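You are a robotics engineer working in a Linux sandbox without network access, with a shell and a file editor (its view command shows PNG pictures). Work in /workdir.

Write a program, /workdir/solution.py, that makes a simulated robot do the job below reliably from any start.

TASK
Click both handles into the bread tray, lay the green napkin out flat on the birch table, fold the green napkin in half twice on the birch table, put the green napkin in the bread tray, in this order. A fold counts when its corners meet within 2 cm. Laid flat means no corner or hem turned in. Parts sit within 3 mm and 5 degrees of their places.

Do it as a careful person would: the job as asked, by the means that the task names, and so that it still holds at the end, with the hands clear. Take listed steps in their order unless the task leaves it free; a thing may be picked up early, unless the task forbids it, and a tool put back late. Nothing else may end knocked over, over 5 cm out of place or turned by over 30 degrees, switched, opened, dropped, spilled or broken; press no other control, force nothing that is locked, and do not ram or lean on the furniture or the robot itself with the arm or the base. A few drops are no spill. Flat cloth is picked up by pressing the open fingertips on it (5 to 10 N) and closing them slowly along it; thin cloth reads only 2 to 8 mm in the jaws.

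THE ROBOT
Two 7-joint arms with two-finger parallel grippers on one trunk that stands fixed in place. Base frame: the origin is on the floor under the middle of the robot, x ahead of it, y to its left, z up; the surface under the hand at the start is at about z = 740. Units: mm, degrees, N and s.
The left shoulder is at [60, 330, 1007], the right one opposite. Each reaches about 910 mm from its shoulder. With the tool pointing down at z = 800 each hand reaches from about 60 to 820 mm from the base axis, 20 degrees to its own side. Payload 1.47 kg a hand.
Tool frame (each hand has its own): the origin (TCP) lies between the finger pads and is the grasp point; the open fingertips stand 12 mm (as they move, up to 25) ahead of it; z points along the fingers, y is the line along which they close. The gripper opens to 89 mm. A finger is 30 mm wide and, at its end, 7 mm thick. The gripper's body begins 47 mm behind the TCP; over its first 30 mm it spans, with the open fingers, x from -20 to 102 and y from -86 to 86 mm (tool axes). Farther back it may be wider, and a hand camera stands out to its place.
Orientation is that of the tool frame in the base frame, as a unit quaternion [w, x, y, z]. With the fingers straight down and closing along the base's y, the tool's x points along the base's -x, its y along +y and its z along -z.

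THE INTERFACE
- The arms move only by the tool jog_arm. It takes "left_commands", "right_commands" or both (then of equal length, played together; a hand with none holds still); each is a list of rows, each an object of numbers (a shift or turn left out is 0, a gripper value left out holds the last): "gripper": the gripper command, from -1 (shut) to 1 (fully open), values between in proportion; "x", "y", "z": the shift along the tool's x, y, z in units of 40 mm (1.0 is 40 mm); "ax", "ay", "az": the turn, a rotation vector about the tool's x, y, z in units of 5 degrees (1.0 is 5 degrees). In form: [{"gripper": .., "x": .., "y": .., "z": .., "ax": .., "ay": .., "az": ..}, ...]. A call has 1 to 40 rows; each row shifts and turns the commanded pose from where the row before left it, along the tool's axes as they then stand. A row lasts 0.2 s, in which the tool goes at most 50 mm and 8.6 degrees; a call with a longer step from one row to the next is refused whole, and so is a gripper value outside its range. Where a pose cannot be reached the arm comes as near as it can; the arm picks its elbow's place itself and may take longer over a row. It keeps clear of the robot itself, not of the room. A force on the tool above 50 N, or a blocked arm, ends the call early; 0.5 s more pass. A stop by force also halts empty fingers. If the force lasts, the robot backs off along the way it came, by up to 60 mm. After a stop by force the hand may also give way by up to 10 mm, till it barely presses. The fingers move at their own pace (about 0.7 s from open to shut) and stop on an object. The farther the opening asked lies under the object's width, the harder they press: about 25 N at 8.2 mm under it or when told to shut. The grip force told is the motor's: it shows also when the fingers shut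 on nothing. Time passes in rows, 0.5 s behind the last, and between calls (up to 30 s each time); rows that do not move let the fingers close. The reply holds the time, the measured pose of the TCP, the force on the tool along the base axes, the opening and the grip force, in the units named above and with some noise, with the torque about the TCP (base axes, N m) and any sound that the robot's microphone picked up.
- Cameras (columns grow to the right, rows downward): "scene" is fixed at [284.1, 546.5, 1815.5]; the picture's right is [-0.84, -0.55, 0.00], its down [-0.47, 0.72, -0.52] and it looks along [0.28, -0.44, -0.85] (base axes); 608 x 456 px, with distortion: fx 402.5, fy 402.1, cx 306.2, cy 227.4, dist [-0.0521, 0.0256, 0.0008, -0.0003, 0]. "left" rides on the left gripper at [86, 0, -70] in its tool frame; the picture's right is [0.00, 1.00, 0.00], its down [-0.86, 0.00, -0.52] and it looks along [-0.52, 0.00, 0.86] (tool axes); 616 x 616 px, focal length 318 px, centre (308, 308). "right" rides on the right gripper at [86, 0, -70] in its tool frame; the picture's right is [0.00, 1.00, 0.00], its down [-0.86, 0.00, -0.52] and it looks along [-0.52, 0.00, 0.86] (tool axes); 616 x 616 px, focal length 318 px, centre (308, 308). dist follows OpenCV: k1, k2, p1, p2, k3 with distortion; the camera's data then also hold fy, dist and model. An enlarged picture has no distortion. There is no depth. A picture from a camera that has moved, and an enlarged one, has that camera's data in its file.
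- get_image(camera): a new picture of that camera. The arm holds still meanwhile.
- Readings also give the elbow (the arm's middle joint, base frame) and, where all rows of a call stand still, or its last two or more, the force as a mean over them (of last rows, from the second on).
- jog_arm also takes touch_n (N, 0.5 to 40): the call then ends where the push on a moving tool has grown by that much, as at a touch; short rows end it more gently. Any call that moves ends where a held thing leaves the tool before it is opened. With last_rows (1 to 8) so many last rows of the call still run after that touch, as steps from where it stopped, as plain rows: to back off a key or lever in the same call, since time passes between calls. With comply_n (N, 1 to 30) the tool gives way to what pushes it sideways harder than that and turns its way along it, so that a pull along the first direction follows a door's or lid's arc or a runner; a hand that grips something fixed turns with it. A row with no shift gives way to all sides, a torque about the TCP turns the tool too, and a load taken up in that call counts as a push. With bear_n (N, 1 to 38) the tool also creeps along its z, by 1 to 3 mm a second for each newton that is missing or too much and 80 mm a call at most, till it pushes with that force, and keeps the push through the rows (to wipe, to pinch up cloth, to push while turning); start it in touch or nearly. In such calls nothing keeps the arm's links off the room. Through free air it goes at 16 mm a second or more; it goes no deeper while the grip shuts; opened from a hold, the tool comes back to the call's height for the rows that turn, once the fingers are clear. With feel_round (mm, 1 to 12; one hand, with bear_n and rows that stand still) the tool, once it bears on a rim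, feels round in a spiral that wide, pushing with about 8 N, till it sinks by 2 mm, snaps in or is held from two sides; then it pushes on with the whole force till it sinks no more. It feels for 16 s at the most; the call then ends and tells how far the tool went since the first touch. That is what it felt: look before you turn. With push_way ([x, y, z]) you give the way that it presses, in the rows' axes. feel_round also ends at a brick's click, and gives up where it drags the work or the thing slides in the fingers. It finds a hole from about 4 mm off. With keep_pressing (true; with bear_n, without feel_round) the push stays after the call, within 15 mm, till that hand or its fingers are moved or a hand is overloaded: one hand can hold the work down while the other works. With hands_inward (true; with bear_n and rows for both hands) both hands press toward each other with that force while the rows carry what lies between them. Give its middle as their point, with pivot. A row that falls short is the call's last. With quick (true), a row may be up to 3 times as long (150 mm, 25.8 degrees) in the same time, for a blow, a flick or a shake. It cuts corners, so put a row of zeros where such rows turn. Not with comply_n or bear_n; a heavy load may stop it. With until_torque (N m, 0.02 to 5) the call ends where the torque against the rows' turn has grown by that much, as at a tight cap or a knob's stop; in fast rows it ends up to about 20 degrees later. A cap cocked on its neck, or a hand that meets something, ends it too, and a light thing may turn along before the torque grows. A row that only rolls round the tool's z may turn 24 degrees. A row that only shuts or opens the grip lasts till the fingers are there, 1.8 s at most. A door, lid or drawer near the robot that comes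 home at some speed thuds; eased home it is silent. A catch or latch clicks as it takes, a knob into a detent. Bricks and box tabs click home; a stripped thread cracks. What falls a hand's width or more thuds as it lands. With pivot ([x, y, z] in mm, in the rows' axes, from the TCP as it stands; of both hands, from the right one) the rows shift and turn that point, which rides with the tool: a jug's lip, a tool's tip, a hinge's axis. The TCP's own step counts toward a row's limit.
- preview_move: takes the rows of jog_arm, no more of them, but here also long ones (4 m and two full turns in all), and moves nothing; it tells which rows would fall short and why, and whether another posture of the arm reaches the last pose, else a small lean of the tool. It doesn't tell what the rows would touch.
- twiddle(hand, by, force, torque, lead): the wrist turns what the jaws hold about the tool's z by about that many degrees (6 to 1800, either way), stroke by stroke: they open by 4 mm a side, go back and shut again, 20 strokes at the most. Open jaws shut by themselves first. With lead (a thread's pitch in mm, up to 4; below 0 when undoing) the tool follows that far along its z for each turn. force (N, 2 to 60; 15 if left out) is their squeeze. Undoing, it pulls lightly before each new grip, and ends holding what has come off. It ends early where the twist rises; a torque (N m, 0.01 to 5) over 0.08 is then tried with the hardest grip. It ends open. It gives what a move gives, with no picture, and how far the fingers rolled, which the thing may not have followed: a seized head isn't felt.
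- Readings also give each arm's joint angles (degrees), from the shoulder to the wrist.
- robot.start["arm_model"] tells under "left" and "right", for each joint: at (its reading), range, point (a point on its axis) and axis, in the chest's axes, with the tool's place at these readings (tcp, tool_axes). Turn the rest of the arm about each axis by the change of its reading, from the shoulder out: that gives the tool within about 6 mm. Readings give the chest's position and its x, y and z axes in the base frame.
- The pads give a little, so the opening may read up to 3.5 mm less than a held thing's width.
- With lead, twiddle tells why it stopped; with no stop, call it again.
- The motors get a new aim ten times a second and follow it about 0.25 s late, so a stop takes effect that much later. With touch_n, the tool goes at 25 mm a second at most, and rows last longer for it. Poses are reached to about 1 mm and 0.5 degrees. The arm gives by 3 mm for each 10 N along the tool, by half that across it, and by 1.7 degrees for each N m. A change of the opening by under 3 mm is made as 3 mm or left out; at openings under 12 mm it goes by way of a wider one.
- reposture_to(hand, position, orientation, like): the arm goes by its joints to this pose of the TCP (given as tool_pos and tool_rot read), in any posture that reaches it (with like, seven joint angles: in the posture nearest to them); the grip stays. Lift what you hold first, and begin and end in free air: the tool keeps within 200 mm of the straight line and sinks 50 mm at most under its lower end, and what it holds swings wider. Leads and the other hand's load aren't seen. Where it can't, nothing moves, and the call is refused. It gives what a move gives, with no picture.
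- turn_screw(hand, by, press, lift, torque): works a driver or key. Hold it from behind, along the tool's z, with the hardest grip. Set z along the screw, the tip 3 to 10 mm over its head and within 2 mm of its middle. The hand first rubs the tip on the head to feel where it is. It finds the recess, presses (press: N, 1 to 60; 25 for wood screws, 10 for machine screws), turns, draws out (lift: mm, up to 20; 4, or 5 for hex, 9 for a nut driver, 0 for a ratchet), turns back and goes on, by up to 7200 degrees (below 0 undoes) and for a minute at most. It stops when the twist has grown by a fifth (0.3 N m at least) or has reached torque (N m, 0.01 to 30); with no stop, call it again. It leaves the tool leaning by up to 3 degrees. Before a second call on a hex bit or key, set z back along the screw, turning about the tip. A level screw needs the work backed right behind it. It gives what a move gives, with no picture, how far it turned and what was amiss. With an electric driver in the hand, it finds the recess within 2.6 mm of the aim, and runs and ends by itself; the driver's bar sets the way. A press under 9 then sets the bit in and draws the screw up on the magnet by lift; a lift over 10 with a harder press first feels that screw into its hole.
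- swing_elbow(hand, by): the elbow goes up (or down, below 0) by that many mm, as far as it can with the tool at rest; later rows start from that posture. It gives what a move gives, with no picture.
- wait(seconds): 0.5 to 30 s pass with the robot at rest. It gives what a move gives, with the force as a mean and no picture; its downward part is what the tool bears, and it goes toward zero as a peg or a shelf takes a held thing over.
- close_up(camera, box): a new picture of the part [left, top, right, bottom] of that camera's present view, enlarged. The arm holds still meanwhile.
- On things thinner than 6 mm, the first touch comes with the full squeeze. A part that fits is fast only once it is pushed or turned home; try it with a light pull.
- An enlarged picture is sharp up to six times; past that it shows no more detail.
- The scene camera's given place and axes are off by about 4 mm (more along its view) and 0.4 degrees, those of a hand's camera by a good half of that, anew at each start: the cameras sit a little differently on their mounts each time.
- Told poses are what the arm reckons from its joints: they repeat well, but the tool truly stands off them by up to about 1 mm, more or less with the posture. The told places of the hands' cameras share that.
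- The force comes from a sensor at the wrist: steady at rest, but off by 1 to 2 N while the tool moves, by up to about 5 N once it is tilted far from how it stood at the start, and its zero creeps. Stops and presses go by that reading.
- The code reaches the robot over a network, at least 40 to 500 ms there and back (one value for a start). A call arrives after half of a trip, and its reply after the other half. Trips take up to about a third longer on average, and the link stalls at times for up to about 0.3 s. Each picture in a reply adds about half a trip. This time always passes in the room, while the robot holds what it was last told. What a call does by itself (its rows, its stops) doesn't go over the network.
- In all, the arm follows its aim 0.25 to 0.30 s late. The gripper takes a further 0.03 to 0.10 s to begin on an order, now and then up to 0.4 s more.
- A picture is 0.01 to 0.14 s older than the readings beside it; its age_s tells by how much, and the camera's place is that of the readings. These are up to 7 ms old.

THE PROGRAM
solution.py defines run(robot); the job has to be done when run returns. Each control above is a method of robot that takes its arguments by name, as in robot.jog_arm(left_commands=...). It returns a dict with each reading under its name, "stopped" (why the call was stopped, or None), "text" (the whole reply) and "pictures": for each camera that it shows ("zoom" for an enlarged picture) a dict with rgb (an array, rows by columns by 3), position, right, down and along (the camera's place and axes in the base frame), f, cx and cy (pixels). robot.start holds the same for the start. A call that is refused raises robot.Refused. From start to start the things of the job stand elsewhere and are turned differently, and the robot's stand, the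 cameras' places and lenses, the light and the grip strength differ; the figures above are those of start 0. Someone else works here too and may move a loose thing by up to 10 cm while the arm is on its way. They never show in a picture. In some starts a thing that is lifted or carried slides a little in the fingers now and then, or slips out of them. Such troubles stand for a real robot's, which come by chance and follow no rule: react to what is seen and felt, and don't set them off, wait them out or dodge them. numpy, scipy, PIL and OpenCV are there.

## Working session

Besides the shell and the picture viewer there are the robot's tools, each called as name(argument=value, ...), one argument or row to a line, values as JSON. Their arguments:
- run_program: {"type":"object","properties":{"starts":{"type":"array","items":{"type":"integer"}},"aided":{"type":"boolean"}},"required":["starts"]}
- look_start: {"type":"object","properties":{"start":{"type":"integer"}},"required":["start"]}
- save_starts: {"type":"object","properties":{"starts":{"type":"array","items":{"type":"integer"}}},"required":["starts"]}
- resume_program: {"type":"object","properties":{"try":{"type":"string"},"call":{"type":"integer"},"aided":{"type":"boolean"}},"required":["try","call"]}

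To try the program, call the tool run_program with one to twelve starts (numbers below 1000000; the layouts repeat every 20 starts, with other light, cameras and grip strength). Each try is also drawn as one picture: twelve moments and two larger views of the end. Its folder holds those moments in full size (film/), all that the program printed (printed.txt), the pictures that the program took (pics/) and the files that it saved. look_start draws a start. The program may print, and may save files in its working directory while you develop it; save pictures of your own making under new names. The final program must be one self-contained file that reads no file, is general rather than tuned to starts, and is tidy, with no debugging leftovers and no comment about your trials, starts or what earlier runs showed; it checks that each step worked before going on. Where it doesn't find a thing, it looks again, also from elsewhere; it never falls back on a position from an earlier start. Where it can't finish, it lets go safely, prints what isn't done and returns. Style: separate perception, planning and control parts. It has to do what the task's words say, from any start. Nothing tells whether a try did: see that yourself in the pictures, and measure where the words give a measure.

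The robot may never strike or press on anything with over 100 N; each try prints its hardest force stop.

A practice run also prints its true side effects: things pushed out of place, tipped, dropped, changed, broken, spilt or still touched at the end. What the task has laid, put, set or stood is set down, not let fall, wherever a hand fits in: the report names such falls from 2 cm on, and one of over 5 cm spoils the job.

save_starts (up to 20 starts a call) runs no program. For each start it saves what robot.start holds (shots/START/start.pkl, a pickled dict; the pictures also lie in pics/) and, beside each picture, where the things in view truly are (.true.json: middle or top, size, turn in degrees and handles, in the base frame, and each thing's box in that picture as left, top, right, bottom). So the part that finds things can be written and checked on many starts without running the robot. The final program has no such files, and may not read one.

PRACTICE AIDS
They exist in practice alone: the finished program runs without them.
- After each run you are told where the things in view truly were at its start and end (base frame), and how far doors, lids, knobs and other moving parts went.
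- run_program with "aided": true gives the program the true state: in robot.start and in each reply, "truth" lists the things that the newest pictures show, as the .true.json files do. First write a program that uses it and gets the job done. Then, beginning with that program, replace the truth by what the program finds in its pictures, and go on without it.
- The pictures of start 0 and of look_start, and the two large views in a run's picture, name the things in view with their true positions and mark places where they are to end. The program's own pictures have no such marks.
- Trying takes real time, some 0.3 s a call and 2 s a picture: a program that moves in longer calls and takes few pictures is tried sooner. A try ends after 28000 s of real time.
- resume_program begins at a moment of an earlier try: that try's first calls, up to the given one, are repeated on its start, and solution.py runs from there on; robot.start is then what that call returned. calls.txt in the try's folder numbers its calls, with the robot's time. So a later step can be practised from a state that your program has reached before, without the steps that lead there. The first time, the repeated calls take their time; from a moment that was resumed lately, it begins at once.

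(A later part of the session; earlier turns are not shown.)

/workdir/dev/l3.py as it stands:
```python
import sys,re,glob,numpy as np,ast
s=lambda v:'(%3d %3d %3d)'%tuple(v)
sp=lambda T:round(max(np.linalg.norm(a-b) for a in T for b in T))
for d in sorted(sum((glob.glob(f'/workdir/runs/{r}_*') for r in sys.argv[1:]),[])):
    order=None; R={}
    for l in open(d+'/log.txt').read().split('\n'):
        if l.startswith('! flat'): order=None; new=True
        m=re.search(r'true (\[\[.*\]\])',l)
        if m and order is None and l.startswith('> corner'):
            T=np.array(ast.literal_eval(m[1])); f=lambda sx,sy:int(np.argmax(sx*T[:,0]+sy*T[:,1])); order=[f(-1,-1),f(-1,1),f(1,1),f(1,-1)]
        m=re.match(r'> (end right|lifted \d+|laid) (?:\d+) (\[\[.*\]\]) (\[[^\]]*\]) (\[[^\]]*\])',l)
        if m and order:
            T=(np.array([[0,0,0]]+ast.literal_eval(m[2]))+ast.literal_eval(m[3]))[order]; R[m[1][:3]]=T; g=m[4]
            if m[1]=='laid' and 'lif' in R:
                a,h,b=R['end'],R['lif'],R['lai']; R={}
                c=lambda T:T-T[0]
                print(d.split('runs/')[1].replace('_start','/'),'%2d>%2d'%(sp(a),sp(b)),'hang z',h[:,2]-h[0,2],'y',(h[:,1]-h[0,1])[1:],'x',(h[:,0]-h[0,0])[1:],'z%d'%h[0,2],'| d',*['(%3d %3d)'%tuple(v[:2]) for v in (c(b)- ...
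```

run_program(
  starts=[21,22,23,24,25,27,28,29,32,34,35,38],
  aided=true,
)

```text
start 21: the program ran to its end; ended at 517 s after 259 calls; force stops 0; side effects: none; picture: runs/080_start21/film.png
truly, at the start (base frame, mm): bread tray middle [364.0, -325.0, 756.0], turned -89.0 degrees; brass handle middle [565.0, -394.0, 779.0], turned 179.0 degrees; brass handle middle [568.0, -274.0, 779.0], turned 179.0 degrees; green napkin middle [505.0, 382.0, 761.0], its own corners [[407.0, 346.0, 741.0], [475.0, 445.0, 744.0], [465.0, 454.0, 743.0], [597.0, 286.0, 741.0]], 24% lying open; birch table top [596.0, -280.0, 740.0], turned -90.0 degrees; bread tray top [364.0, -325.0, 748.0], turned -89.0 degrees; handle block middle [566.0, -334.0, 753.0], turned -91.0 degrees
truly, at the end (base frame, mm): bread tray middle [373.0, -340.0, 756.0], turned -87.0 degrees; brass handle middle [381.0, -469.0, 785.0], turned -87.0 degrees; brass handle middle [366.0, -212.0, 785.0], turned -86.0 degrees; green napkin middle [397.0, -341.0, 754.0], its own corners [[320.0, -435.0, 749.0], [405.0, -386.0, 749.0], [310.0, -417.0, 749.0], [308.0, -420.0, 765.0]], 26% lying open; bread tray top [373.0, -340.0, 748.0], turned -87.0 degrees; handle block middle [567.0, -334.0, 753.0], turned -91.0 degrees
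real 3890 s; ! flat t=252 ! fold1 True t=303 [[10,-7,6]] [[8,4,2]] ! fold2 True t=439 34 [[-25,23,-4],[-4,0,-2],[-29,4,6]] ! E34/T34 ! twice 34 t=442 ! E24/T104 ! put 24 t=513 104 [[85,49,0],[-10,18,0],[-12,15,16]]

start 22: the program ran to its end; ended at 500 s after 244 calls; force stops 0; side effects: none; picture: runs/080_start22/film.png
truly, at the start (base frame, mm): bread tray middle [408.0, -388.0, 756.0], turned -95.0 degrees; brass handle middle [631.0, -459.0, 779.0], turned -175.0 degrees; brass handle middle [620.0, -339.0, 779.0], turned -175.0 degrees; green napkin middle [501.0, 321.0, 761.0], its own corners [[408.0, 286.0, 741.0], [465.0, 387.0, 741.0], [472.0, 339.0, 752.0], [552.0, 218.0, 741.0]], 21% lying open; birch table top [646.0, -330.0, 740.0], turned -90.0 degrees; bread tray top [408.0, -388.0, 748.0], turned -95.0 degrees
truly, at the end (base frame, mm): bread tray middle [409.0, -388.0, 756.0], turned -95.0 degrees; brass handle middle [398.0, -516.0, 785.0], turned -95.0 degrees; brass handle middle [419.0, -260.0, 785.0], turned -95.0 degrees; green napkin middle [430.0, -401.0, 751.0], its own corners [[353.0, -480.0, 765.0], [347.0, -476.0, 767.0], [346.0, -491.0, 749.0], [353.0, -479.0, 766.0]], 26% lying open; birch table top [646.0, -330.0, 740.0], turned -90.0 degrees; bread tray top [409.0, -388.0, 748.0], turned -95.0 degrees; handle block middle [625.0, -399.0, 753.0], turned -85.0 degrees
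real 3959 s; ! flat t=325 ! fold1 True t=373 [[-1,-18,-17]] [[7,-16,-9]] ! fold2 True t=419 10 [[-8,-3,1],[-5,-2,-5],[1,1,1]] ! E14/T10 ! twice 14 t=423 ! E12/T23 ! put 12 t=497 23 [[-6,4,2],[-7,-11,-16],[0,1,1]]

start 23: the program ran to its end; ended at 501 s after 246 calls; force stops 0; side effects: none; picture: runs/080_start23/film.png
truly, at the start (base frame, mm): bread tray middle [419.0, -475.0, 756.0], turned -86.0 degrees; brass handle middle [644.0, -544.0, 779.0], turned -173.0 degrees; brass handle middle [630.0, -425.0, 779.0], turned -173.0 degrees; green napkin middle [584.0, 226.0, 761.0], its own corners [[503.0, 154.0, 741.0], [540.0, 271.0, 742.0], [533.0, 302.0, 764.0], [720.0, 163.0, 741.0]], 23% lying open; birch table top [646.0, -430.0, 740.0], turned -90.0 degrees; bread tray top [419.0, -475.0, 748.0], turned -86.0 degrees
truly, at the end (base frame, mm): bread tray middle [419.0, -475.0, 756.0], turned -86.0 degrees; brass handle middle [427.0, -604.0, 785.0], turned -86.0 degrees; brass handle middle [411.0, -347.0, 785.0], turned -87.0 degrees; green napkin middle [429.0, -454.0, 753.0], its own corners [[298.0, -450.0, 753.0], [304.0, -460.0, 763.0], [370.0, -559.0, 749.0], [344.0, -542.0, 749.0]], 30% lying open; birch table top [646.0, -430.0, 740.0], turned -90.0 degrees; bread tray top [419.0, -475.0, 748.0], turned -86.0 degrees; handle block middle [637.0, -484.0, 753.0], turned -84.0 degrees
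real 4295 s; ! flat t=326 ! fold1 True t=370 [[-1,-2,-5]] [[-6,-45,-11]] ! fold2 True t=423 37 [[4,-27,5],[17,-27,-6],[2,-36,-8]] ! E22/T37 ! twice 22 t=426 ! put 999 t=499 131 [[6,-10,10],[72,-109,-4],[46,-92,-4]]

start 24: the program ran to its end; ended at 473 s after 212 calls; force stops 0; side effects: none; picture: runs/080_start24/film.png
truly, at the start (base frame, mm): bread tray middle [387.0, -450.0, 756.0], turned -91.0 degrees; brass handle middle [566.0, -495.0, 779.0], turned -180.0 degrees; brass handle middle [566.0, -375.0, 779.0], turned -180.0 degrees; green napkin middle [505.0, 253.0, 759.0], its own corners [[422.0, 191.0, 741.0], [448.0, 275.0, 740.0], [449.0, 277.0, 776.0], [655.0, 212.0, 741.0]], 26% lying open; birch table top [596.0, -380.0, 740.0], turned -90.0 degrees; bread tray top [387.0, -450.0, 748.0], turned -91.0 degrees; handle block middle [566.0, -435.0, 753.0], turned -90.0 degrees
truly, at the end (base frame, mm): bread tray middle [388.0, -450.0, 756.0], turned -90.0 degrees; brass handle middle [387.0, -578.0, 785.0], turned -90.0 degrees; brass handle middle [389.0, -321.0, 785.0], turned -90.0 degrees; green napkin middle [560.0, 168.0, 750.0], its own corners [[613.0, -37.0, 758.0], [639.0, 235.0, 749.0], [626.0, 254.0, 762.0], [619.0, 230.0, 757.0]], 29% lying open; birch table top [596.0, -380.0, 740.0], turned -90.0 degrees; bread tray top [388.0, -450.0, 748.0], turned -90.0 degrees; handle block middle [566.0, -435.0, 753.0], turned -90.0 degrees
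real 3721 s; ! flat t=215 ! fold1 True t=276 [[0,4,3]] [[17,-12,5]] ! fold2 False t=366 34 [[10,0,14],[-7,9,13],[13,-15,0]] ! twice 999 t=366

start 25: the program ran to its end; ended at 519 s after 251 calls; force stops 0; side effects: none; picture: runs/080_start25/film.png
truly, at the start (base frame, mm): bread tray middle [371.0, -448.0, 756.0], turned -88.0 degrees; brass handle middle [566.0, -495.0, 779.0], turned -180.0 degrees; brass handle middle [566.0, -375.0, 779.0], turned -180.0 degrees; green napkin middle [489.0, 204.0, 760.0], its own corners [[395.0, 158.0, 741.0], [465.0, 267.0, 741.0], [457.0, 260.0, 755.0], [620.0, 93.0, 741.0]], 26% lying open; birch table top [596.0, -380.0, 740.0], turned -90.0 degrees; bread tray top [371.0, -448.0, 748.0], turned -88.0 degrees; handle block middle [566.0, -435.0, 753.0], turned -90.0 degrees
truly, at the end (base frame, mm): bread tray middle [372.0, -448.0, 756.0], turned -88.0 degrees; brass handle middle [377.0, -576.0, 785.0], turned -88.0 degrees; brass handle middle [367.0, -319.0, 785.0], turned -88.0 degrees; green napkin middle [390.0, -455.0, 752.0], its own corners [[298.0, -539.0, 755.0], [311.0, -540.0, 754.0], [310.0, -533.0, 749.0], [310.0, -541.0, 749.0]], 25% lying open; birch table top [596.0, -380.0, 740.0], turned -90.0 degrees; bread tray top [372.0, -448.0, 748.0], turned -88.0 degrees; handle block middle [565.0, -435.0, 753.0], turned -90.0 degrees
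real 3639 s; ! flat t=336 ! fold1 True t=389 [[3,5,1]] [[0,4,-10]] ! fold2 True t=436 14 [[13,4,-2],[10,0,-6],[11,4,-5]] ! E19/T14 ! twice 19 t=439 ! E18/T15 ! put 18 t=515 15 [[13,-1,-1],[12,6,-6],[12,-2,-6]]

start 27: the program ran to its end; ended at 411 s after 202 calls; force stops 0; side effects: none; picture: runs/080_start27/film.png
truly, at the start (base frame, mm): bread tray middle [359.0, -350.0, 756.0], turned -84.0 degrees; brass handle middle [586.0, -410.0, 779.0], turned -167.0 degrees; brass handle middle [559.0, -293.0, 779.0], turned -167.0 degrees; green napkin middle [513.0, 373.0, 761.0], its own corners [[432.0, 320.0, 741.0], [472.0, 429.0, 742.0], [465.0, 409.0, 775.0], [659.0, 320.0, 744.0]], 22% lying open; birch table top [596.0, -280.0, 740.0], turned -90.0 degrees; bread tray top [359.0, -350.0, 748.0], turned -84.0 degrees; handle block middle [573.0, -351.0, 753.0], turned -77.0 degrees
truly, at the end (base frame, mm): bread tray middle [359.0, -350.0, 756.0], turned -84.0 degrees; brass handle middle [373.0, -478.0, 785.0], turned -84.0 degrees; brass handle middle [345.0, -222.0, 785.0], turned -83.0 degrees; green napkin middle [396.0, -358.0, 754.0], its own corners [[391.0, -441.0, 754.0], [338.0, -456.0, 749.0], [321.0, -447.0, 749.0], [309.0, -436.0, 760.0]], 26% lying open; birch table top [596.0, -280.0, 740.0], turned -90.0 degrees; bread tray top [359.0, -350.0, 748.0], turned -84.0 degrees; handle block middle [573.0, -352.0, 753.0], turned -77.0 degrees
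real 3259 s; ! flat t=213 ! fold1 True t=263 [[6,5,0]] [[-10,-2,-13]] ! fold2 True t=316 23 [[-10,2,-6],[2,4,0],[-17,12,10]] ! E29/T23 ! twice 29 t=319 ! E39/T82 ! put 39 t=408 82 [[-53,-15,-5],[-70,-6,-5],[-82,5,6]]

start 28: the program ran to its end; ended at 450 s after 220 calls; force stops 0; side effects: none; picture: runs/080_start28/film.png
truly, at the start (base frame, mm): bread tray middle [389.0, -426.0, 756.0], turned -91.0 degrees; brass handle middle [587.0, -496.0, 779.0], turned -176.0 degrees; brass handle middle [579.0, -376.0, 779.0], turned -176.0 degrees; green napkin middle [499.0, 232.0, 759.0], its own corners [[411.0, 167.0, 741.0], [447.0, 289.0, 741.0], [435.0, 319.0, 771.0], [658.0, 167.0, 741.0]], 30% lying open; birch table top [596.0, -380.0, 740.0], turned -90.0 degrees; bread tray top [389.0, -426.0, 748.0], turned -91.0 degrees; handle block middle [583.0, -436.0, 753.0], turned -86.0 degrees
truly, at the end (base frame, mm): bread tray middle [389.0, -426.0, 756.0], turned -91.0 degrees; brass handle middle [387.0, -555.0, 785.0], turned -91.0 degrees; brass handle middle [392.0, -298.0, 785.0], turned -91.0 degrees; green napkin middle [509.0, 164.0, 745.0], its own corners [[628.0, 284.0, 742.0], [608.0, -47.0, 746.0], [623.0, 263.0, 741.0], [293.0, 282.0, 756.0]], 48% lying open; birch table top [596.0, -380.0, 740.0], turned -90.0 degrees; bread tray top [389.0, -426.0, 748.0], turned -91.0 degrees; handle block middle [583.0, -436.0, 753.0], turned -86.0 degrees
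real 3618 s;

start 29: the program ran to its end; ended at 424 s after 201 calls; force stops 0; side effects: none; picture: runs/080_start29/film.png
truly, at the start (base frame, mm): bread tray middle [356.0, -317.0, 756.0], turned -96.0 degrees; brass handle middle [582.0, -409.0, 779.0], turned -175.0 degrees; brass handle middle [571.0, -289.0, 779.0], turned -175.0 degrees; green napkin middle [470.0, 330.0, 760.0], its own corners [[381.0, 290.0, 741.0], [422.0, 406.0, 741.0], [448.0, 357.0, 774.0], [529.0, 254.0, 741.0]], 23% lying open; birch table top [596.0, -280.0, 740.0], turned -90.0 degrees; bread tray top [356.0, -317.0, 748.0], turned -96.0 degrees; handle block middle [576.0, -349.0, 753.0], turned -85.0 degrees
truly, at the end (base frame, mm): bread tray middle [356.0, -317.0, 756.0], turned -96.0 degrees; brass handle middle [342.0, -444.0, 785.0], turned -96.0 degrees; brass handle middle [370.0, -189.0, 785.0], turned -96.0 degrees; green napkin middle [473.0, 94.0, 742.0], its own corners [[629.0, 279.0, 755.0], [650.0, -68.0, 754.0], [302.0, -92.0, 746.0], [308.0, 255.0, 754.0]], 96% lying open; birch table top [596.0, -280.0, 740.0], turned -90.0 degrees; bread tray top [356.0, -317.0, 748.0], turned -96.0 degrees; handle block middle [577.0, -349.0, 753.0], turned -84.0 degrees
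real 3588 s;

start 32: the program ran to its end; ended at 478 s after 219 calls; force stops 0; side effects: none; picture: runs/080_start32/film.png
truly, at the start (base frame, mm): bread tray middle [379.0, -484.0, 756.0], turned -84.0 degrees; brass handle middle [583.0, -563.0, 779.0], turned -179.0 degrees; brass handle middle [581.0, -443.0, 779.0], turned -179.0 degrees; green napkin middle [462.0, 168.0, 761.0], its own corners [[370.0, 119.0, 741.0], [414.0, 233.0, 741.0], [447.0, 192.0, 771.0], [514.0, 76.0, 741.0]], 21% lying open; birch table top [596.0, -430.0, 740.0], turned -90.0 degrees; bread tray top [379.0, -484.0, 748.0], turned -84.0 degrees; handle block middle [582.0, -503.0, 753.0], turned -89.0 degrees
truly, at the end (base frame, mm): bread tray middle [379.0, -484.0, 756.0], turned -84.0 degrees; brass handle middle [392.0, -612.0, 785.0], turned -84.0 degrees; brass handle middle [366.0, -356.0, 785.0], turned -84.0 degrees; green napkin middle [404.0, -495.0, 752.0], its own corners [[311.0, -570.0, 764.0], [325.0, -575.0, 755.0], [318.0, -576.0, 750.0], [321.0, -579.0, 753.0]], 26% lying open; birch table top [596.0, -430.0, 740.0], turned -90.0 degrees; bread tray top [379.0, -484.0, 748.0], turned -84.0 degrees; handle block middle [582.0, -503.0, 753.0], turned -90.0 degrees
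real 3788 s; ! flat t=274 ! fold1 True t=328 [[6,6,2]] [[1,1,-1]] ! fold2 True t=383 17 [[17,-1,-4],[8,-4,-6],[12,1,-5]] ! E24/T17 ! twice 24 t=387 ! E25/T17 ! put 25 t=474 17 [[14,-5,-9],[7,-6,-14],[10,-9,-11]]

start 34: the program ran to its end; ended at 424 s after 206 calls; force stops 0; side effects: none; picture: runs/080_start34/film.png
truly, at the start (base frame, mm): bread tray middle [388.0, -451.0, 756.0], turned -92.0 degrees; brass handle middle [576.0, -509.0, 779.0], turned 172.0 degrees; brass handle middle [592.0, -390.0, 779.0], turned 172.0 degrees; green napkin middle [507.0, 203.0, 761.0], its own corners [[405.0, 138.0, 741.0], [476.0, 267.0, 742.0], [487.0, 270.0, 783.0], [585.0, 99.0, 741.0]], 27% lying open; birch table top [596.0, -380.0, 740.0], turned -90.0 degrees; bread tray top [388.0, -451.0, 748.0], turned -92.0 degrees; handle block middle [584.0, -450.0, 753.0], turned -98.0 degrees
truly, at the end (base frame, mm): bread tray middle [388.0, -451.0, 756.0], turned -92.0 degrees; brass handle middle [384.0, -579.0, 785.0], turned -92.0 degrees; brass handle middle [393.0, -323.0, 785.0], turned -92.0 degrees; green napkin middle [469.0, 108.0, 742.0], its own corners [[639.0, 284.0, 741.0], [303.0, 278.0, 751.0], [299.0, -69.0, 741.0], [642.0, -59.0, 753.0]], 94% lying open; birch table top [596.0, -380.0, 740.0], turned -90.0 degrees; bread tray top [388.0, -451.0, 748.0], turned -92.0 degrees; handle block middle [584.0, -450.0, 753.0], turned -98.0 degrees
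real 3523 s;

start 35: the program ran to its end; ended at 500 s after 232 calls; force stops 0; side effects: none; picture: runs/080_start35/film.png
truly, at the start (base frame, mm): bread tray middle [423.0, -367.0, 756.0], turned -95.0 degrees; brass handle middle [616.0, -445.0, 779.0], turned -180.0 degrees; brass handle middle [616.0, -325.0, 779.0], turned -180.0 degrees; green napkin middle [587.0, 259.0, 761.0], its own corners [[494.0, 196.0, 745.0], [552.0, 322.0, 742.0], [536.0, 308.0, 752.0], [733.0, 166.0, 741.0]], 23% lying open; birch table top [646.0, -330.0, 740.0], turned -90.0 degrees; bread tray top [423.0, -367.0, 748.0], turned -95.0 degrees; handle block middle [616.0, -385.0, 753.0], turned -90.0 degrees
truly, at the end (base frame, mm): bread tray middle [424.0, -367.0, 756.0], turned -95.0 degrees; brass handle middle [413.0, -495.0, 785.0], turned -95.0 degrees; brass handle middle [434.0, -239.0, 785.0], turned -94.0 degrees; green napkin middle [446.0, -380.0, 752.0], its own corners [[363.0, -453.0, 749.0], [370.0, -477.0, 750.0], [349.0, -456.0, 754.0], [374.0, -462.0, 761.0]], 26% lying open; birch table top [646.0, -330.0, 740.0], turned -90.0 degrees; bread tray top [424.0, -367.0, 748.0], turned -95.0 degrees; handle block middle [616.0, -385.0, 753.0], turned -90.0 degrees
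real 4072 s; ! flat t=269 ! fold1 True t=326 [[-8,-6,-6]] [[17,-18,0]] ! fold2 True t=412 27 [[18,-20,1],[-5,-10,4],[14,-16,9]] ! E23/T27 ! twice 23 t=416 ! E35/T30 ! put 35 t=497 30 [[7,-24,1],[-14,-3,5],[11,-9,12]]

start 38: the program ran to its end; ended at 444 s after 213 calls; force stops 0; side effects: none; picture: runs/080_start38/film.png
truly, at the start (base frame, mm): bread tray middle [364.0, -324.0, 756.0], turned -97.0 degrees; brass handle middle [571.0, -401.0, 779.0], turned -175.0 degrees; brass handle middle [560.0, -282.0, 779.0], turned -175.0 degrees; green napkin middle [512.0, 380.0, 760.0], its own corners [[423.0, 340.0, 741.0], [460.0, 446.0, 741.0], [473.0, 418.0, 768.0], [614.0, 276.0, 741.0]], 22% lying open; birch table top [596.0, -280.0, 740.0], turned -90.0 degrees; bread tray top [364.0, -324.0, 748.0], turned -97.0 degrees; handle block middle [566.0, -342.0, 753.0], turned -85.0 degrees
truly, at the end (base frame, mm): bread tray middle [365.0, -324.0, 756.0], turned -97.0 degrees; brass handle middle [348.0, -452.0, 785.0], turned -97.0 degrees; brass handle middle [381.0, -197.0, 785.0], turned -97.0 degrees; green napkin middle [353.0, 11.0, 744.0], its own corners [[300.0, -83.0, 746.0], [292.0, -90.0, 744.0], [295.0, -84.0, 744.0], [290.0, -89.0, 755.0]], 25% lying open; bread tray top [365.0, -324.0, 748.0], turned -97.0 degrees; handle block middle [566.0, -341.0, 753.0], turned -85.0 degrees
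real 3187 s; ! flat t=301 ! fold1 True t=346 [[1,6,-2]] [[1,1,10]] ! fold2 False t=440 15 [[-8,-7,-2],[-5,-1,-2],[-10,-6,9]] ! twice 999 t=440
```

```bash
cd /workdir; python3 dev/l2.py 080; python3 dev/l3.py 080; for s in 21 22 23 25 27 32 35; do echo "== $s"; grep -E '^> (before|end|lifted|over|into|laid)' runs/080_start$s/log.txt; done
```

```text
     after f1: L2-L1, L3-L4 | carry2 z L3 L4 gapR tries | after f2: L2 L3 L4 rel L1 (z abs) | hand-L1 | L1 move
21 ( 10  -7 10) (  8   4  3) z 1 | 61  53 1.9 3| ( 21 -23  3) ( -4 -19 11) ( 25 -23  5) z 1 [45  3] [-1  1] 34
22 (  1  18 18) ( -7  16 19) z10 | 67  68 1.9 1| ( -3  -1  7) (  5   2  6) (  6   3  7) z 1 [42 16] [ 0 -1] 10
23 (  6  45 12) (  1   2  6) z 1 | 51  48 2.4 1| ( -2  36  9) (  2   9 14) ( 15   9  3) z 1 [46 17] [-6 -2] 37
24 ( 17 -12  6) (  0   4  4) z 1 | 55  53 2.7 2| ( 13 -15  1) ( -7   9 14) ( 10   0 15) z 1 [48 18] [-3 -1] 34
25 (  3   5  2) (  0  -4 13) z 3 | 66  62 2.5 1| (  1   4  2) (-10   0  7) (  3   4  5) z 1 [45 24] [-13   2] 14
27 ( 10   2 14) (  6   5  1) z 1 | 54  51 2.3 1| ( 10  -2  7) ( -7  10 17) ( 12   2  7) z 1 [48 19] [-2 -1] 23
32 (  6   6  9) ( -1  -1 10) z 9 | 60  60 1.9 1| (  4   5  3) ( -8   4  8) (  9   3  4) z 2 [48 19] [-2 -2] 17
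35 ( 17 -18  1) (  8   6  7) z 1 | 58  56 3.2 2| ( 18 -20  2) ( -5 -10  5) ( 14 -16 10) z 1 [47  4] [-3  0] 27
38 (  1   6 13) (  1   1 12) z 2 | 53  63 3.0 2| (  3   6  4) ( -2   1 15) (  8   7  6) z 4 [46 20] [ -6 -15] 15
080/21 38>103 hang z [ 0 15 11 35] y [-13 -24 -38] x [ -4 -16 -14] z827 | d (-118 -10) (-99 -13) (-113 -25) [2.9, 2.4]
080/22 13>23 hang z [ 0  2 21 24] y [16  2  2] x [-22 -25 -32] z830 | d (  2  15) ( -1   9) ( -3  11) [2.7, 2.7]
080/23 38>132 hang z [  0 -41 -40  28] y [ 92  84 -20] x [  7 -10 -11] z820 | d (-42  57) (-43  74) ( 11 -28) [2.0, 2.0]
080/25 16>15 hang z [ 0 12  2 23] y [-14  -4 -10] x [ -4 -26 -32] z836 | d (  1 -12) ( -2  -7) ( -5  -9) [2.9, 2.9]
080/27 26>82 hang z [ 0 10 -1 15] y [ 3  6 -5] x [-29 -34 -32] z854 | d ( 41  18) (-26   8) (-37   4) [2.3, 3.1]
080/32 21>17 hang z [ 0  5 -3 16] y [-6 -2 -9] x [  2 -13  -3] z835 | d ( -1  -8) (  0   3) ( -6   0) [2.9, 3.6]
080/35 33>32 hang z [ 0 26  8 49] y [-40 -26 -42] x [-19 -35 -47] z831 | d (-10  -7) ( -8   6) (-16   3) [2.3, 2.9]
== 21
> before 34 [[-25,23,-4],[-4,0,-2],[-29,4,6]] [345, -99, 745] [88.8, 88.8]
> end left 35 [[-26,23,-4],[-4,0,-2],[-28,4,6]] [347, -95, 745] [3.6, 88.8]
> end right 38 [[-29,25,-3],[-6,3,-2],[-26,3,7]] [359, -99, 744] [2.9, 2.4]
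> lifted 147 54 [[14,38,-35],[10,25,-20],[-2,14,-24]] [408, -100, 862] [2.9, 2.4]
> over False 72 [[55,26,-39],[14,26,-25],[-5,17,-24]] [125, -408, 864] [2.9, 2.4]
> over True 79 [[60,32,-41],[14,29,-26],[-5,16,-26]] [188, -421, 797] [2.9, 2.4]
> into2 True 126 [[109,46,42],[64,18,37],[32,13,34]] [171, -416, 707] [2.9, 2.4]
> into4 True 106 [[88,53,-14],[-10,17,5],[-5,15,20]] [249, -426, 763] [2.9, 2.4]
> into5 True 103 [[84,50,0],[-11,18,0],[-12,15,16]] [321, -434, 749] [2.9, 2.4]
> laid 103 [[84,50,0],[-11,18,0],[-12,15,16]] [321, -434, 749] [2.9, 2.4]
== 22
> before 10 [[-8,-3,1],[-5,-2,-5],[1,1,1]] [288, -39, 746] [88.5, 88.9]
> end left 12 [[-9,-3,4],[-7,-3,-7],[1,1,1]] [290, -37, 748] [3.0, 88.9]
> end right 13 [[-10,-2,4],[-8,-2,-5],[2,0,1]] [298, -42, 746] [2.7, 3.0]
> lifted 142 40 [[3,14,-19],[25,-2,-21],[-7,0,3]] [351, -43, 851] [2.7, 2.7]
> over True 41 [[4,14,-18],[21,0,-24],[-7,0,6]] [168, -447, 782] [2.7, 2.7]
> into2 True 42 [[-2,11,-18],[31,-8,-19],[-3,-1,4]] [221, -466, 695] [2.7, 2.7]
> into4 True 20 [[-6,2,4],[-13,-10,-11],[-1,1,1]] [294, -476, 775] [2.7, 2.7]
> into5 True 23 [[-7,4,2],[-7,-11,-16],[0,2,0]] [353, -481, 765] [2.7, 2.7]
> laid 23 [[-7,4,2],[-7,-11,-16],[0,2,0]] [353, -481, 765] [2.7, 2.7]
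== 23
> before 37 [[4,-27,5],[17,-27,-6],[2,-36,-8]] [274, -27, 749] [88.8, 88.8]
> end left 38 [[7,-27,5],[18,-26,-6],[2,-37,-9]] [277, -25, 750] [2.4, 88.8]
> end right 38 [[7,-27,6],[18,-26,-5],[3,-37,-8]] [279, -27, 749] [2.0, 2.0]
> lifted 151 133 [[-17,-8,1],[-18,-112,69],[-7,-92,41]] [375, 57, 779] [2.0, 2.0]
> over True 134 [[-17,-6,1],[-33,-110,69],[-20,-90,41]] [232, -420, 708] [2.0, 2.0]
> into2 True 127 [[-12,-18,0],[0,-112,59],[19,-77,63]] [229, -421, 629] [2.0, 2.0]
> into4 True 128 [[1,-9,11],[70,-105,23],[45,-89,17]] [235, -452, 741] [2.0, 2.0]
> into5 True 132 [[6,-10,10],[71,-111,-4],[45,-94,-4]] [299, -448, 753] [2.0, 2.0]
> laid 132 [[6,-10,10],[71,-111,-4],[45,-94,-4]] [299, -448, 753] [2.0, 2.0]
== 25
> before 14 [[13,4,-2],[10,0,-6],[11,4,-5]] [266, -67, 747] [88.9, 88.9]
> end left 13 [[13,3,-2],[9,-1,-6],[10,2,-5]] [271, -63, 747] [2.9, 88.9]
> end right 16 [[16,1,-1],[10,0,-5],[10,4,-4]] [281, -68, 746] [2.9, 2.9]
> lifted 144 41 [[-6,-6,21],[26,4,-2],[22,-10,10]] [334, -64, 838] [2.9, 2.9]
> over True 42 [[-4,-8,24],[26,3,-4],[19,-11,7]] [127, -498, 769] [2.9, 2.9]
> into2 True 39 [[4,-5,21],[15,28,3],[20,7,10]] [178, -516, 677] [2.9, 2.9]
> into4 True 17 [[1,-2,-12],[-2,6,-16],[-1,-3,-15]] [250, -530, 787] [2.9, 2.9]
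> into5 True 15 [[13,-1,-2],[12,7,-6],[13,-1,-6]] [298, -540, 755] [2.9, 2.9]
> laid 15 [[13,-1,-2],[12,7,-6],[13,-1,-6]] [298, -540, 755] [2.9, 2.9]
== 27
> before 23 [[-10,2,-6],[2,4,0],[-17,12,10]] [316, -61, 747] [88.9, 88.9]
> end left 23 [[-10,2,-8],[3,7,-2],[-14,16,10]] [319, -60, 749] [2.3, 88.9]
> end right 26 [[-11,1,-7],[7,5,-1],[-15,13,11]] [341, -70, 748] [2.3, 3.6]
> lifted 144 36 [[29,-3,-10],[-3,-8,5],[-5,3,-11]] [376, -60, 864] [2.3, 3.1]
> over False 37 [[26,-12,-8],[-6,-10,11],[-3,6,-8]] [134, -404, 854] [2.3, 3.1]
> over True 43 [[34,-9,-7],[-4,-14,13],[3,3,-8]] [198, -417, 786] [2.3, 3.1]
> into2 True 48 [[27,-2,-23],[-18,-5,-20],[-20,7,-27]] [227, -425, 772] [2.3, 3.1]
> into4 True 79 [[-42,-1,-10],[-70,-3,4],[-76,10,19]] [312, -434, 761] [2.3, 3.1]
> into5 True 82 [[-52,-17,-4],[-71,-9,-4],[-82,3,7]] [391, -439, 753] [2.3, 3.1]
> laid 82 [[-52,-17,-4],[-71,-9,-4],[-82,3,7]] [391, -439, 753] [2.3, 3.1]
== 32
> before 17 [[17,-1,-4],[8,-4,-6],[12,1,-5]] [300, -85, 748] [88.8, 88.8]
> end left 18 [[17,-1,-5],[8,-4,-7],[12,0,-7]] [301, -84, 750] [2.9, 88.8]
> end right 21 [[20,-2,-5],[8,-3,-7],[12,2,-6]] [308, -88, 749] [2.9, 4.0]
> lifted 142 23 [[10,-7,19],[13,2,3],[15,-4,8]] [378, -82, 832] [2.9, 3.6]
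> over True 30 [[11,-9,20],[16,10,-3],[17,-8,7]] [149, -545, 764] [2.9, 3.6]
> into2 True 41 [[10,-5,17],[15,13,36],[17,-2,8]] [175, -549, 680] [2.9, 3.6]
> into4 True 18 [[1,-6,-15],[-2,-7,-14],[-1,-11,-14]] [264, -561, 791] [2.9, 3.6]
> into5 True 17 [[14,-5,-9],[8,-6,-14],[11,-9,-10]] [311, -570, 764] [2.9, 3.6]
> laid 17 [[14,-5,-9],[8,-6,-14],[11,-9,-10]] [311, -570, 764] [2.9, 3.6]
== 35
> before 27 [[18,-20,1],[-5,-10,4],[14,-16,9]] [300, -62, 741] [88.7, 88.7]
> end left 27 [[19,-19,1],[-5,-9,3],[17,-13,10]] [301, -62, 741] [2.9, 88.7]
> end right 33 [[19,-18,1],[-5,-9,4],[27,-12,11]] [310, -66, 741] [2.9, 2.9]
> lifted 143 80 [[-19,-40,26],[-35,-26,8],[-47,-42,49]] [383, -34, 831] [2.9, 2.9]
> over True 74 [[-18,-35,30],[-28,-14,9],[-46,-24,53]] [201, -405, 761] [2.3, 2.9]
> into2 True 64 [[9,-51,-1],[-15,-46,-16],[-14,-58,24]] [237, -395, 700] [2.3, 2.9]
> into4 True 35 [[4,-24,-11],[-9,-4,14],[12,-10,6]] [297, -444, 765] [2.3, 2.9]
> into5 True 32 [[9,-25,1],[-13,-3,6],[11,-9,12]] [363, -453, 749] [2.3, 2.9]
> laid 32 [[9,-25,1],[-13,-3,6],[11,-9,12]] [363, -453, 749] [2.3, 2.9]
```

```bash
cd /workdir && for s in 21 27; do echo "== $s"; grep -B2 -E '^> (over|into2)' runs/080_start$s/log.txt | cut -c1-420; done; echo; grep -E '^(q |!|> (pinched|corner))' runs/080_start38/log.txt | tail -22 | cut -c1-200
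```

```text
== 21
> lifted 147 54 [[14,38,-35],[10,25,-20],[-2,14,-24]] [408, -100, 862] [2.9, 2.4]
    #246 t=486.8 jog_arm  | l [194.0, -234.3, 1004.1, 84.2, -23.3, -31.9] F[0.8, 0.0, -0.1] M[0.02, 0.07, -0.04] g2.9/28 | r [160.6, -404.0, 1002.0, 263.9, -16.0, 36.4] F[0.6, -1.8, 0.0] M[0.2, 0.07, -0.02] g2.4/18 left hand out of reach, approached as far as the arm can: row 16 (row 16: the arm would meet the other arm; short by 13.0 mm and 0.0 degrees) T [[125,-408,864],[180,-382,825],[139,-382,839],[120,-391,840]]
> over False 72 [[55,26,-39],[14,26,-25],[-5,17,-24]] [125, -408, 864] [2.9, 2.4]
    #247 t=489.8 jog_arm  | l [236.4, -237.8, 933.8, 84.0, -23.5, -31.5] F[0.7, -0.4, -0.1] M[0.02, 0.03, -0.01] g2.9/28 | r [217.6, -411.7, 934.2, 264.0, -16.6, 35.7] F[0.6, -1.7, -0.6] M[0.23, 0.08, -0.03] g2.4/18 T [[188,-421,797],[248,-389,756],[202,-392,771],[183,-405,771]]
> over True 79 [[60,32,-41],[14,29,-26],[-5,16,-26]] [188, -421, 797] [2.9, 2.4]
    #248 t=494.4 jog_arm {'touch_n': 12} | l [246.0, -239.2, 835.1, 83.8, -11.7, -33.0] F[0.4, -0.1, 0.0] M[0.02, 0.07, -0.02] g2.9/28 | r [228.2, -412.8, 835.2, 263.8, -4.2, 34.7] F[0.5, -1.2, -0.4] M[0.18, 0.08, 0.04] g2.4/18 T [[171,-416,707],[280,-370,749],[235,-398,744],[203,-403,741]]
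> into2 True 126 [[109,46,42],[64,18,37],[32,13,34]] [171, -416, 707] [2.9, 2.4]
== 27
> lifted 144 36 [[29,-3,-10],[-3,-8,5],[-5,3,-11]] [376, -60, 864] [2.3, 3.1]
    #189 t=376.1 jog_arm  | l [198.8, -247.0, 1004.6, 83.9, -23.5, -31.8] F[0.1, -0.2, -0.1] M[-0.1, 0.06, 0.0] g2.3/21 | r [157.2, -413.0, 1000.9, 263.6, -15.8, 36.6] F[1.1, 1.8, 1.0] M[-0.12, 0.02, 0.0] g3.1/17 left hand out of reach, approached as far as the arm can: row 17 (row 17: the arm would meet the other arm; short by 22.0 mm and 0.0 degrees) T [[134,-404,854],[160,-416,846],[128,-414,865],[131,-398,846]]
> over False 37 [[26,-12,-8],[-6,-10,11],[-3,6,-8]] [134, -404, 854] [2.3, 3.1]
    #190 t=379.1 jog_arm  | l [231.8, -249.8, 933.1, 83.9, -23.5, -31.8] F[0.1, 0.7, 0.0] M[-0.13, -0.03, 0.08] g2.3/20 | r [214.5, -420.6, 933.5, 264.3, -16.6, 35.7] F[0.6, 0.9, 0.4] M[-0.11, 0.0, 0.0] g3.1/17 T [[198,-417,786],[232,-426,779],[194,-431,799],[201,-414,778]]
> over True 43 [[34,-9,-7],[-4,-14,13],[3,3,-8]] [198, -417, 786] [2.3, 3.1]
    #191 t=383.7 jog_arm {'touch_n': 12} | l [242.6, -250.6, 835.8, 84.4, -11.5, -32.9] F[0.3, 0.2, 0.7] M[-0.06, 0.04, -0.01] g2.3/20 | r [224.6, -421.9, 835.9, 264.1, -4.4, 34.3] F[0.6, 0.4, 0.6] M[0.0, 0.07, 0.01] g3.1/17 T [[227,-425,772],[254,-427,749],[209,-430,752],[207,-418,745]]
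> into2 True 48 [[27,-2,-23],[-18,-5,-20],[-20,7,-27]] [227, -425, 772] [2.3, 3.1]

q  t=224 [[298, -91], [643, -84], [624, 267], [276, 259]] sides [345. 351. 349. 350.] gaps [-0. 23.  0.  3.] waves [1. 4. 1. 2.] cr [16. 15. 16. 15.] bulge 16
> pinched True {'l': ([307.0, 248.0], -176, 1.9), 'r': ([327.0, -76.0], -176, 1.9)} steps [0.8, 0.8]
q  t=279 [[296, -73], [642, -68], [641, 285], [292, 279]] sides [347. 353. 349. 352.] gaps [21. -1. -1.  2.] waves [1. 4. 3. 2.] cr [54. 16. 15. 24.] bulge 16
q  t=301 [[291, -78], [638, -74], [639, 282], [283, 271]] sides [348. 356. 356. 349.] gaps [ 0. -0.  1.  1.] waves [1. 3. 2. 1.] cr [17. 17. 15. 25.] bulge 16
! flat t=301
> corner [639. 282.] -> [630.5 282.7] true [[635, -71, 750], [298, -72, 764], [284, 274, 752], [634, 284, 751]]
> corner [283.2 270.8] -> [292.6 274.1] true [[635, -71, 750], [298, -72, 764], [284, 274, 752], [634, 284, 751]]
> pinched True {'l': ([618.0, 252.0], 92, 1.9), 'r': ([307.0, 245.0], 92, 8.9)} steps [0.8, 0.8]
> corner [638.2 -74.3] -> [635.7 -68.8] true [[637, -69, 751], [300, -67, 764], [298, -4, 817], [641, -7, 794]]
> corner [290.7 -78.1] -> [291.6 -69.6] true [[637, -69, 751], [300, -67, 764], [298, -3, 817], [642, -6, 794]]
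q  t=346 [[290, -79], [648, -76], [643, 102], [291, 96]] sides [357. 179. 352. 175.] gaps [-1.  3.  3.  0.] waves [2. 0. 1. 2.] cr [48. 18. 14. 17.] bulge 18
! fold1 True t=346 [[1,6,-2]] [[1,1,10]]
> corner [643.  102.4] -> [642.9 103.9] true [[643, -71, 742], [292, -75, 755], [293, -69, 753], [644, -70, 752]]
> corner [647.7 -76.4] -> [645.1 -73.4] true [[643, -71, 742], [292, -75, 755], [293, -69, 753], [644, -70, 752]]
> pinched False {'l': ([613.0, 94.0], 2, 0.7), 'r': ([615.0, -54.0], 2, 3.0)} steps [np.float64(2.5), np.float64(2.1)]
> corner [642.9 103.9] -> [647.  100.9] true [[623, -64, 753], [297, -77, 755], [300, -72, 753], [622, -73, 743]]
> pinched True {'l': ([617.0, 91.0], 2, 1.9)} steps [np.float64(2.4)]
> corner [291.  96.] -> [293.5  99.5] true [[366, -68, 803], [298, -75, 754], [301, -71, 752], [366, -77, 793]]
> corner [290.4 -78.6] -> [297.4 -76.1] true [[366, -68, 803], [298, -75, 754], [301, -71, 752], [366, -77, 793]]
q  t=440 [[287, -95], [461, -54], [417, 117], [250, 80]] sides [179. 177. 170. 179.] gaps [1. 1. 2. 2.] waves [1. 0. 4. 1.] cr [ 84.  20.  22. 149.] bulge 54
! fold2 False t=440 15 [[-8,-7,-2],[-5,-1,-2],[-10,-6,9]]
! twice 999 t=440
```

```bash
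cd /workdir && for s in 28 29 34 24; do echo "== $s"; grep -E '^(q |!|> (relay|shake|iron|fetch_back|did insert))' runs/080_start$s/log.txt | sed -E 's/\[\[.*\]\] sides/sides/; s/  +/ /g; s/\. / /g' | cut -c1-150; done; cat dev/kv.py
```

```text
== 28
> did insert True t=34
> did insert True t=72
q t=79 sides [293 181 130 191.] gaps [ 33 18 15 -18.] waves [11 17 40 28.] cr [251 66 26 203.] bulge 261
> shake_out 1
q t=109 sides [175 247 215 415.] gaps [33 17 0 7.] waves [29 70 0 5.] cr [101 76 19 35.] bulge 78
q t=140 sides [249 112 244 473.] gaps [33 -1 -1 21.] waves [ 3 62 2 110.] cr [97 22 23 81.] bulge 26
q t=173 sides [176 399 404 95.] gaps [ 0 2 145 -1.] waves [ 2 114 121 5.] cr [ 0 21 21 20.] bulge 24
q t=174 sides [178 399 408 95.] gaps [ 0 2 146 -1.] waves [ 2 115 121 5.] cr [ 0 22 22 26.] bulge 26
> shake_out 0
q t=204 sides [187 506 256 178.] gaps [ 3 28 64 -6.] waves [81 95 11 85.] cr [17 23 51 32.] bulge 45
q t=236 sides [256 126 234 485.] gaps [17 -0 -0 5.] waves [ 2 60 1 110.] cr [102 26 27 49.] bulge 26
q t=268 sides [242 122 237 451.] gaps [ 0 1 1 12.] waves [ 5 62 4 114.] cr [23 22 23 67.] bulge 23
q t=270 sides [242 125 236 453.] gaps [ 0 1 1 14.] waves [ 6 63 5 114.] cr [24 23 24 90.] bulge 25
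> shake_out 0
q t=298 sides [282 519 160 279.] gaps [ 2 76 20 33.] waves [ 9 12 83 71.] cr [19 19 21 20.] bulge 22
q t=327 sides [255 124 249 487.] gaps [29 0 -0 -1.] waves [ 1 64 3 116.] cr [ 83 23 23 162.] bulge 25
q t=358 sides [241 131 227 447.] gaps [7 1 0 9.] waves [ 5 66 3 113.] cr [58 32 24 40.] bulge 28
q t=360 sides [243 133 226 448.] gaps [8 1 0 9.] waves [ 4 67 4 114.] cr [50 34 25 64.] bulge 28
> shake_out 0
q t=385 sides [256 603 257 216.] gaps [ 5 58 90 3.] waves [26 4 50 76.] cr [21 23 20 27.] bulge 23
q t=416 sides [250 121 236 473.] gaps [24 -1 -0 -1.] waves [ 4 62 3 109.] cr [37 21 21 45.] bulge 25
== 29
> did insert True t=42
> did insert True t=73
q t=81 sides [197 168 159 165.] gaps [12 22 30 17.] waves [13 27 31 17.] cr [227 221 117 258.] bulge 287
q t=84 sides [190 168 163 165.] gaps [ 9 21 30 20.] waves [15 27 29 21.] cr [209 234 117 191.] bulge 273
> shake_out 1
q t=108 sides [181 215 242 276.] gaps [ 3 54 -7 71.] waves [67 48 13 78.] cr [ 84 134 127 266.] bulge 321
q t=142 sides [208 92 238 439.] gaps [ 30 -0 -11 22.] waves [ 9 65 24 94.] cr [ 79 44 21 208.] bulge 64
q t=178 sides [ 95 391 455 160.] gaps [ -0 6 183 3.] waves [ 11 92 104 14.] cr [41 52 13 93.] bulge 24
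q t=180 sides [248 129 232 469.] gaps [40 1 0 30.] waves [ 15 75 9 113.] cr [60 25 28 94.] bulge 36
> shake_out 0
q t=212 sides [242 280 209 289.] gaps [-24 69 0 52.] waves [ 43 105 16 97.] cr [262 56 637 93.] bulge 183
q t=244 sides [258 460 230 113.] gaps [-1 21 18 -0.] waves [ 8 111 4 67.] cr [ 94 155 59 20.] bulge 57
q t=275 sides [ 84 197 445 423.] gaps [ 5 -1 3 170.] waves [ 20 14 113 119.] cr [70 0 35 26.] bulge 40
q t=276 sides [ 97 185 443 418.] gaps [ 4 -1 3 167.] waves [ 19 15 114 118.] cr [65 0 33 25.] bulge 36
> shake_out 0
q t=301 sides [292 178 239 649.] gaps [97 14 2 61.] waves [72 40 21 21.] cr [38 52 20 76.] bulge 83
q t=331 sides [268 118 240 513.] gaps [39 -3 -0 14.] waves [ 13 57 10 106.] cr [61 16 15 72.] bulge 63
q t=369 sides [267 300 351 359.] gaps [ 8 -5 5 12.] waves [10 17 1 3.] cr [17 18 16 17.] bulge 43
> relay pair -8 flip
== 34
> did insert True t=33
> did insert True t=71
q t=78 sides [223 246 183 142.] gaps [30 12 61 2.] waves [18 9 31 36.] cr [179 113 177 116.] bulge 262
q t=80 sides [219 247 184 134.] gaps [30 12 61 2.] waves [17 9 31 33.] cr [167 103 175 133.] bulge 248
> shake_out 1
q t=110 sides [256 307 255 410.] gaps [ 7 69 -2 74.] waves [186 14 31 34.] cr [99 28 28 43.] bulge 48
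q t=144 sides [412 432 108 148.] gaps [ 0 168 0 -1.] waves [105 117 13 1.] cr [22 19 22 0.] bulge 26
q t=177 sides [252 128 238 480.] gaps [22 -0 0 38.] waves [ 8 72 9 113.] cr [34 21 20 39.] bulge 23
q t=178 sides [254 132 234 481.] gaps [24 -0 0 35.] waves [ 8 73 9 114.] cr [39 26 21 53.] bulge 26
> shake_out 0
q t=202 sides [186 193 212 247.] gaps [61 -0 42 1.] waves [16 19 7 90.] cr [72 93 52 24.] bulge 93
q t=239 sides [269 316 358 247.] gaps [ 1 13 38 26.] waves [81 1 13 33.] cr [231 31 19 25.] bulge 56
q t=275 sides [186 302 297 219.] gaps [ -0 -21 14 26.] waves [ 28 103 9 64.] cr [106 114 38 20.] bulge 43
> shake_out 0
q t=300 sides [442 818 271 160.] gaps [ 7 290 91 2.] waves [77 85 36 36.] cr [ 82 0 114 154.] bulge 60
q t=338 sides [240 123 241 460.] gaps [-6 -2 -0 64.] waves [ 27 96 14 109.] cr [67 21 21 24.] bulge 68
q t=373 sides [251 297 350 375.] gaps [ 20 -29 7 17.] waves [120 24 4 1.] cr [19 28 20 22.] bulge 23
> relay pair 79 sideflip
== 24
> did insert True t=57
> did insert True t=93
q t=102 sides [252 178 168 164.] gaps [-1 32 2 28.] waves [10 12 44 71.] cr [199 103 34 174.] bulge 204
> shake_out 1
q t=139 sides [304 167 293 644.] gaps [113 -0 -0 110.] waves [ 76 66 33 103.] cr [ 38 103 14 67.] bulge 74
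q t=172 sides [263 445 309 101.] gaps [ 0 11 89 -1.] waves [ 2 146 98 4.] cr [ 0 104 17 24.] bulge 22
q t=215 sides [353 353 349 354.] gaps [1 4 3 2.] waves [2 1 1 1.] cr [16 17 16 22.] bulge 16
! flat t=215
q t=276 sides [361 174 356 180.] gaps [8 2 2 8.] waves [3 2 5 1.] cr [30 45 16 15.] bulge 18
! fold1 True t=276 [[0,4,3]] [[17,-12,5]]
q t=366 sides [193 183 180 190.] gaps [23 1 2 -0.] waves [2 1 2 1.] cr [53 23 20 87.] bulge 22
! fold2 False t=366 34 [[10,0,14],[-7,9,13],[13,-15,0]]
! twice 999 t=366
q t=369 sides [189 181 179 186.] gaps [21 1 2 2.] waves [2 1 2 1.] cr [ 60 22 20 104.] bulge 21
> shake_out 1
q t=397 sides [232 155 152 443.] gaps [105 2 9 12.] waves [48 44 15 13.] cr [ 44 19 158 150.] bulge 297
q t=437 sides [173 243 170 359.] gaps [ 9 0 24 22.] waves [ 9 38 13 75.] cr [147 21 43 130.] bulge 142
import sys,glob,pickle,numpy as np,cv2
src=''.join(open(f).read() for f in sorted(glob.glob('/workdir/parts/[0-2]*.py')))
src=src.replace("    return max(distance(a, b) for a in [*top","    global DBG; DBG = dict(locals())\n    return max(distance(a, b) for a in [*top")
exec(src)
ims=[]
for f in sorted(sum((glob.glob('/workdir/runs/'+p) for p in sys.argv[1:]),[])):
    d,c,level,T=pickle.load(open(f,'rb')); P=Picture(d); a,b=unit(c[1]-c[0]),unit(c[3]-c[0])
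    est=corner_spread(P,c[0],(a,b),level)
    true=max(distance(x,np.array(y)) for x in T for y in T) if T else 0
    print(f.split('start')[1][:-4],'true %d est %.0f'%(true,est),end='; ')
    if est>999: continue
    im=P.sample(P.rgb.astype(float).mean(2),DBG['xy'],level); m=np.median(im[200:,200:]); im=np.clip(128+260*np.log((im+1)/m),0,255).astype(np.uint8)
    im=cv2.cvtColor(im,cv2.COLOR_GRAY2BGR); im[DBG['lines'],1]=im[DBG['lines'],1]//2+100; im[DBG['lines'],0]//=2
    px=lambda q:(int((q[1]+14)*5),int((q[0]+14)*5))
    for t in T or []: cv2.circle(im,px(np.linalg.solve(np.c_[a,b],P.on_level(P.pixels(np.array(t)+.5),level)-c[0])),6,(0,0,255),2)
    for q in DBG['top']: cv2.circle(im,px(q),2,(255,0,0),-1)
    for q in DBG['lower']: cv2.circle(im,px(q),3,(0,255,255),-1)
    cv2.putText(im,f.split('start')[1][:-4]+' T%d E%d'%(true,est),(130,370),0,.7,(0,0,255),2); ims.append(cv2.resize(im,(320,320),interpolation=cv2.INTER_AREA))
n=min(6,len(ims)); ims+=[ims[0]*0]*(-len(ims)%n)
cv2.imwrite('/workdir/tmp/m.png',np.vstack([np.hstack(ims[i:i+n]) for i in range(0,len(ims),n)]))
```

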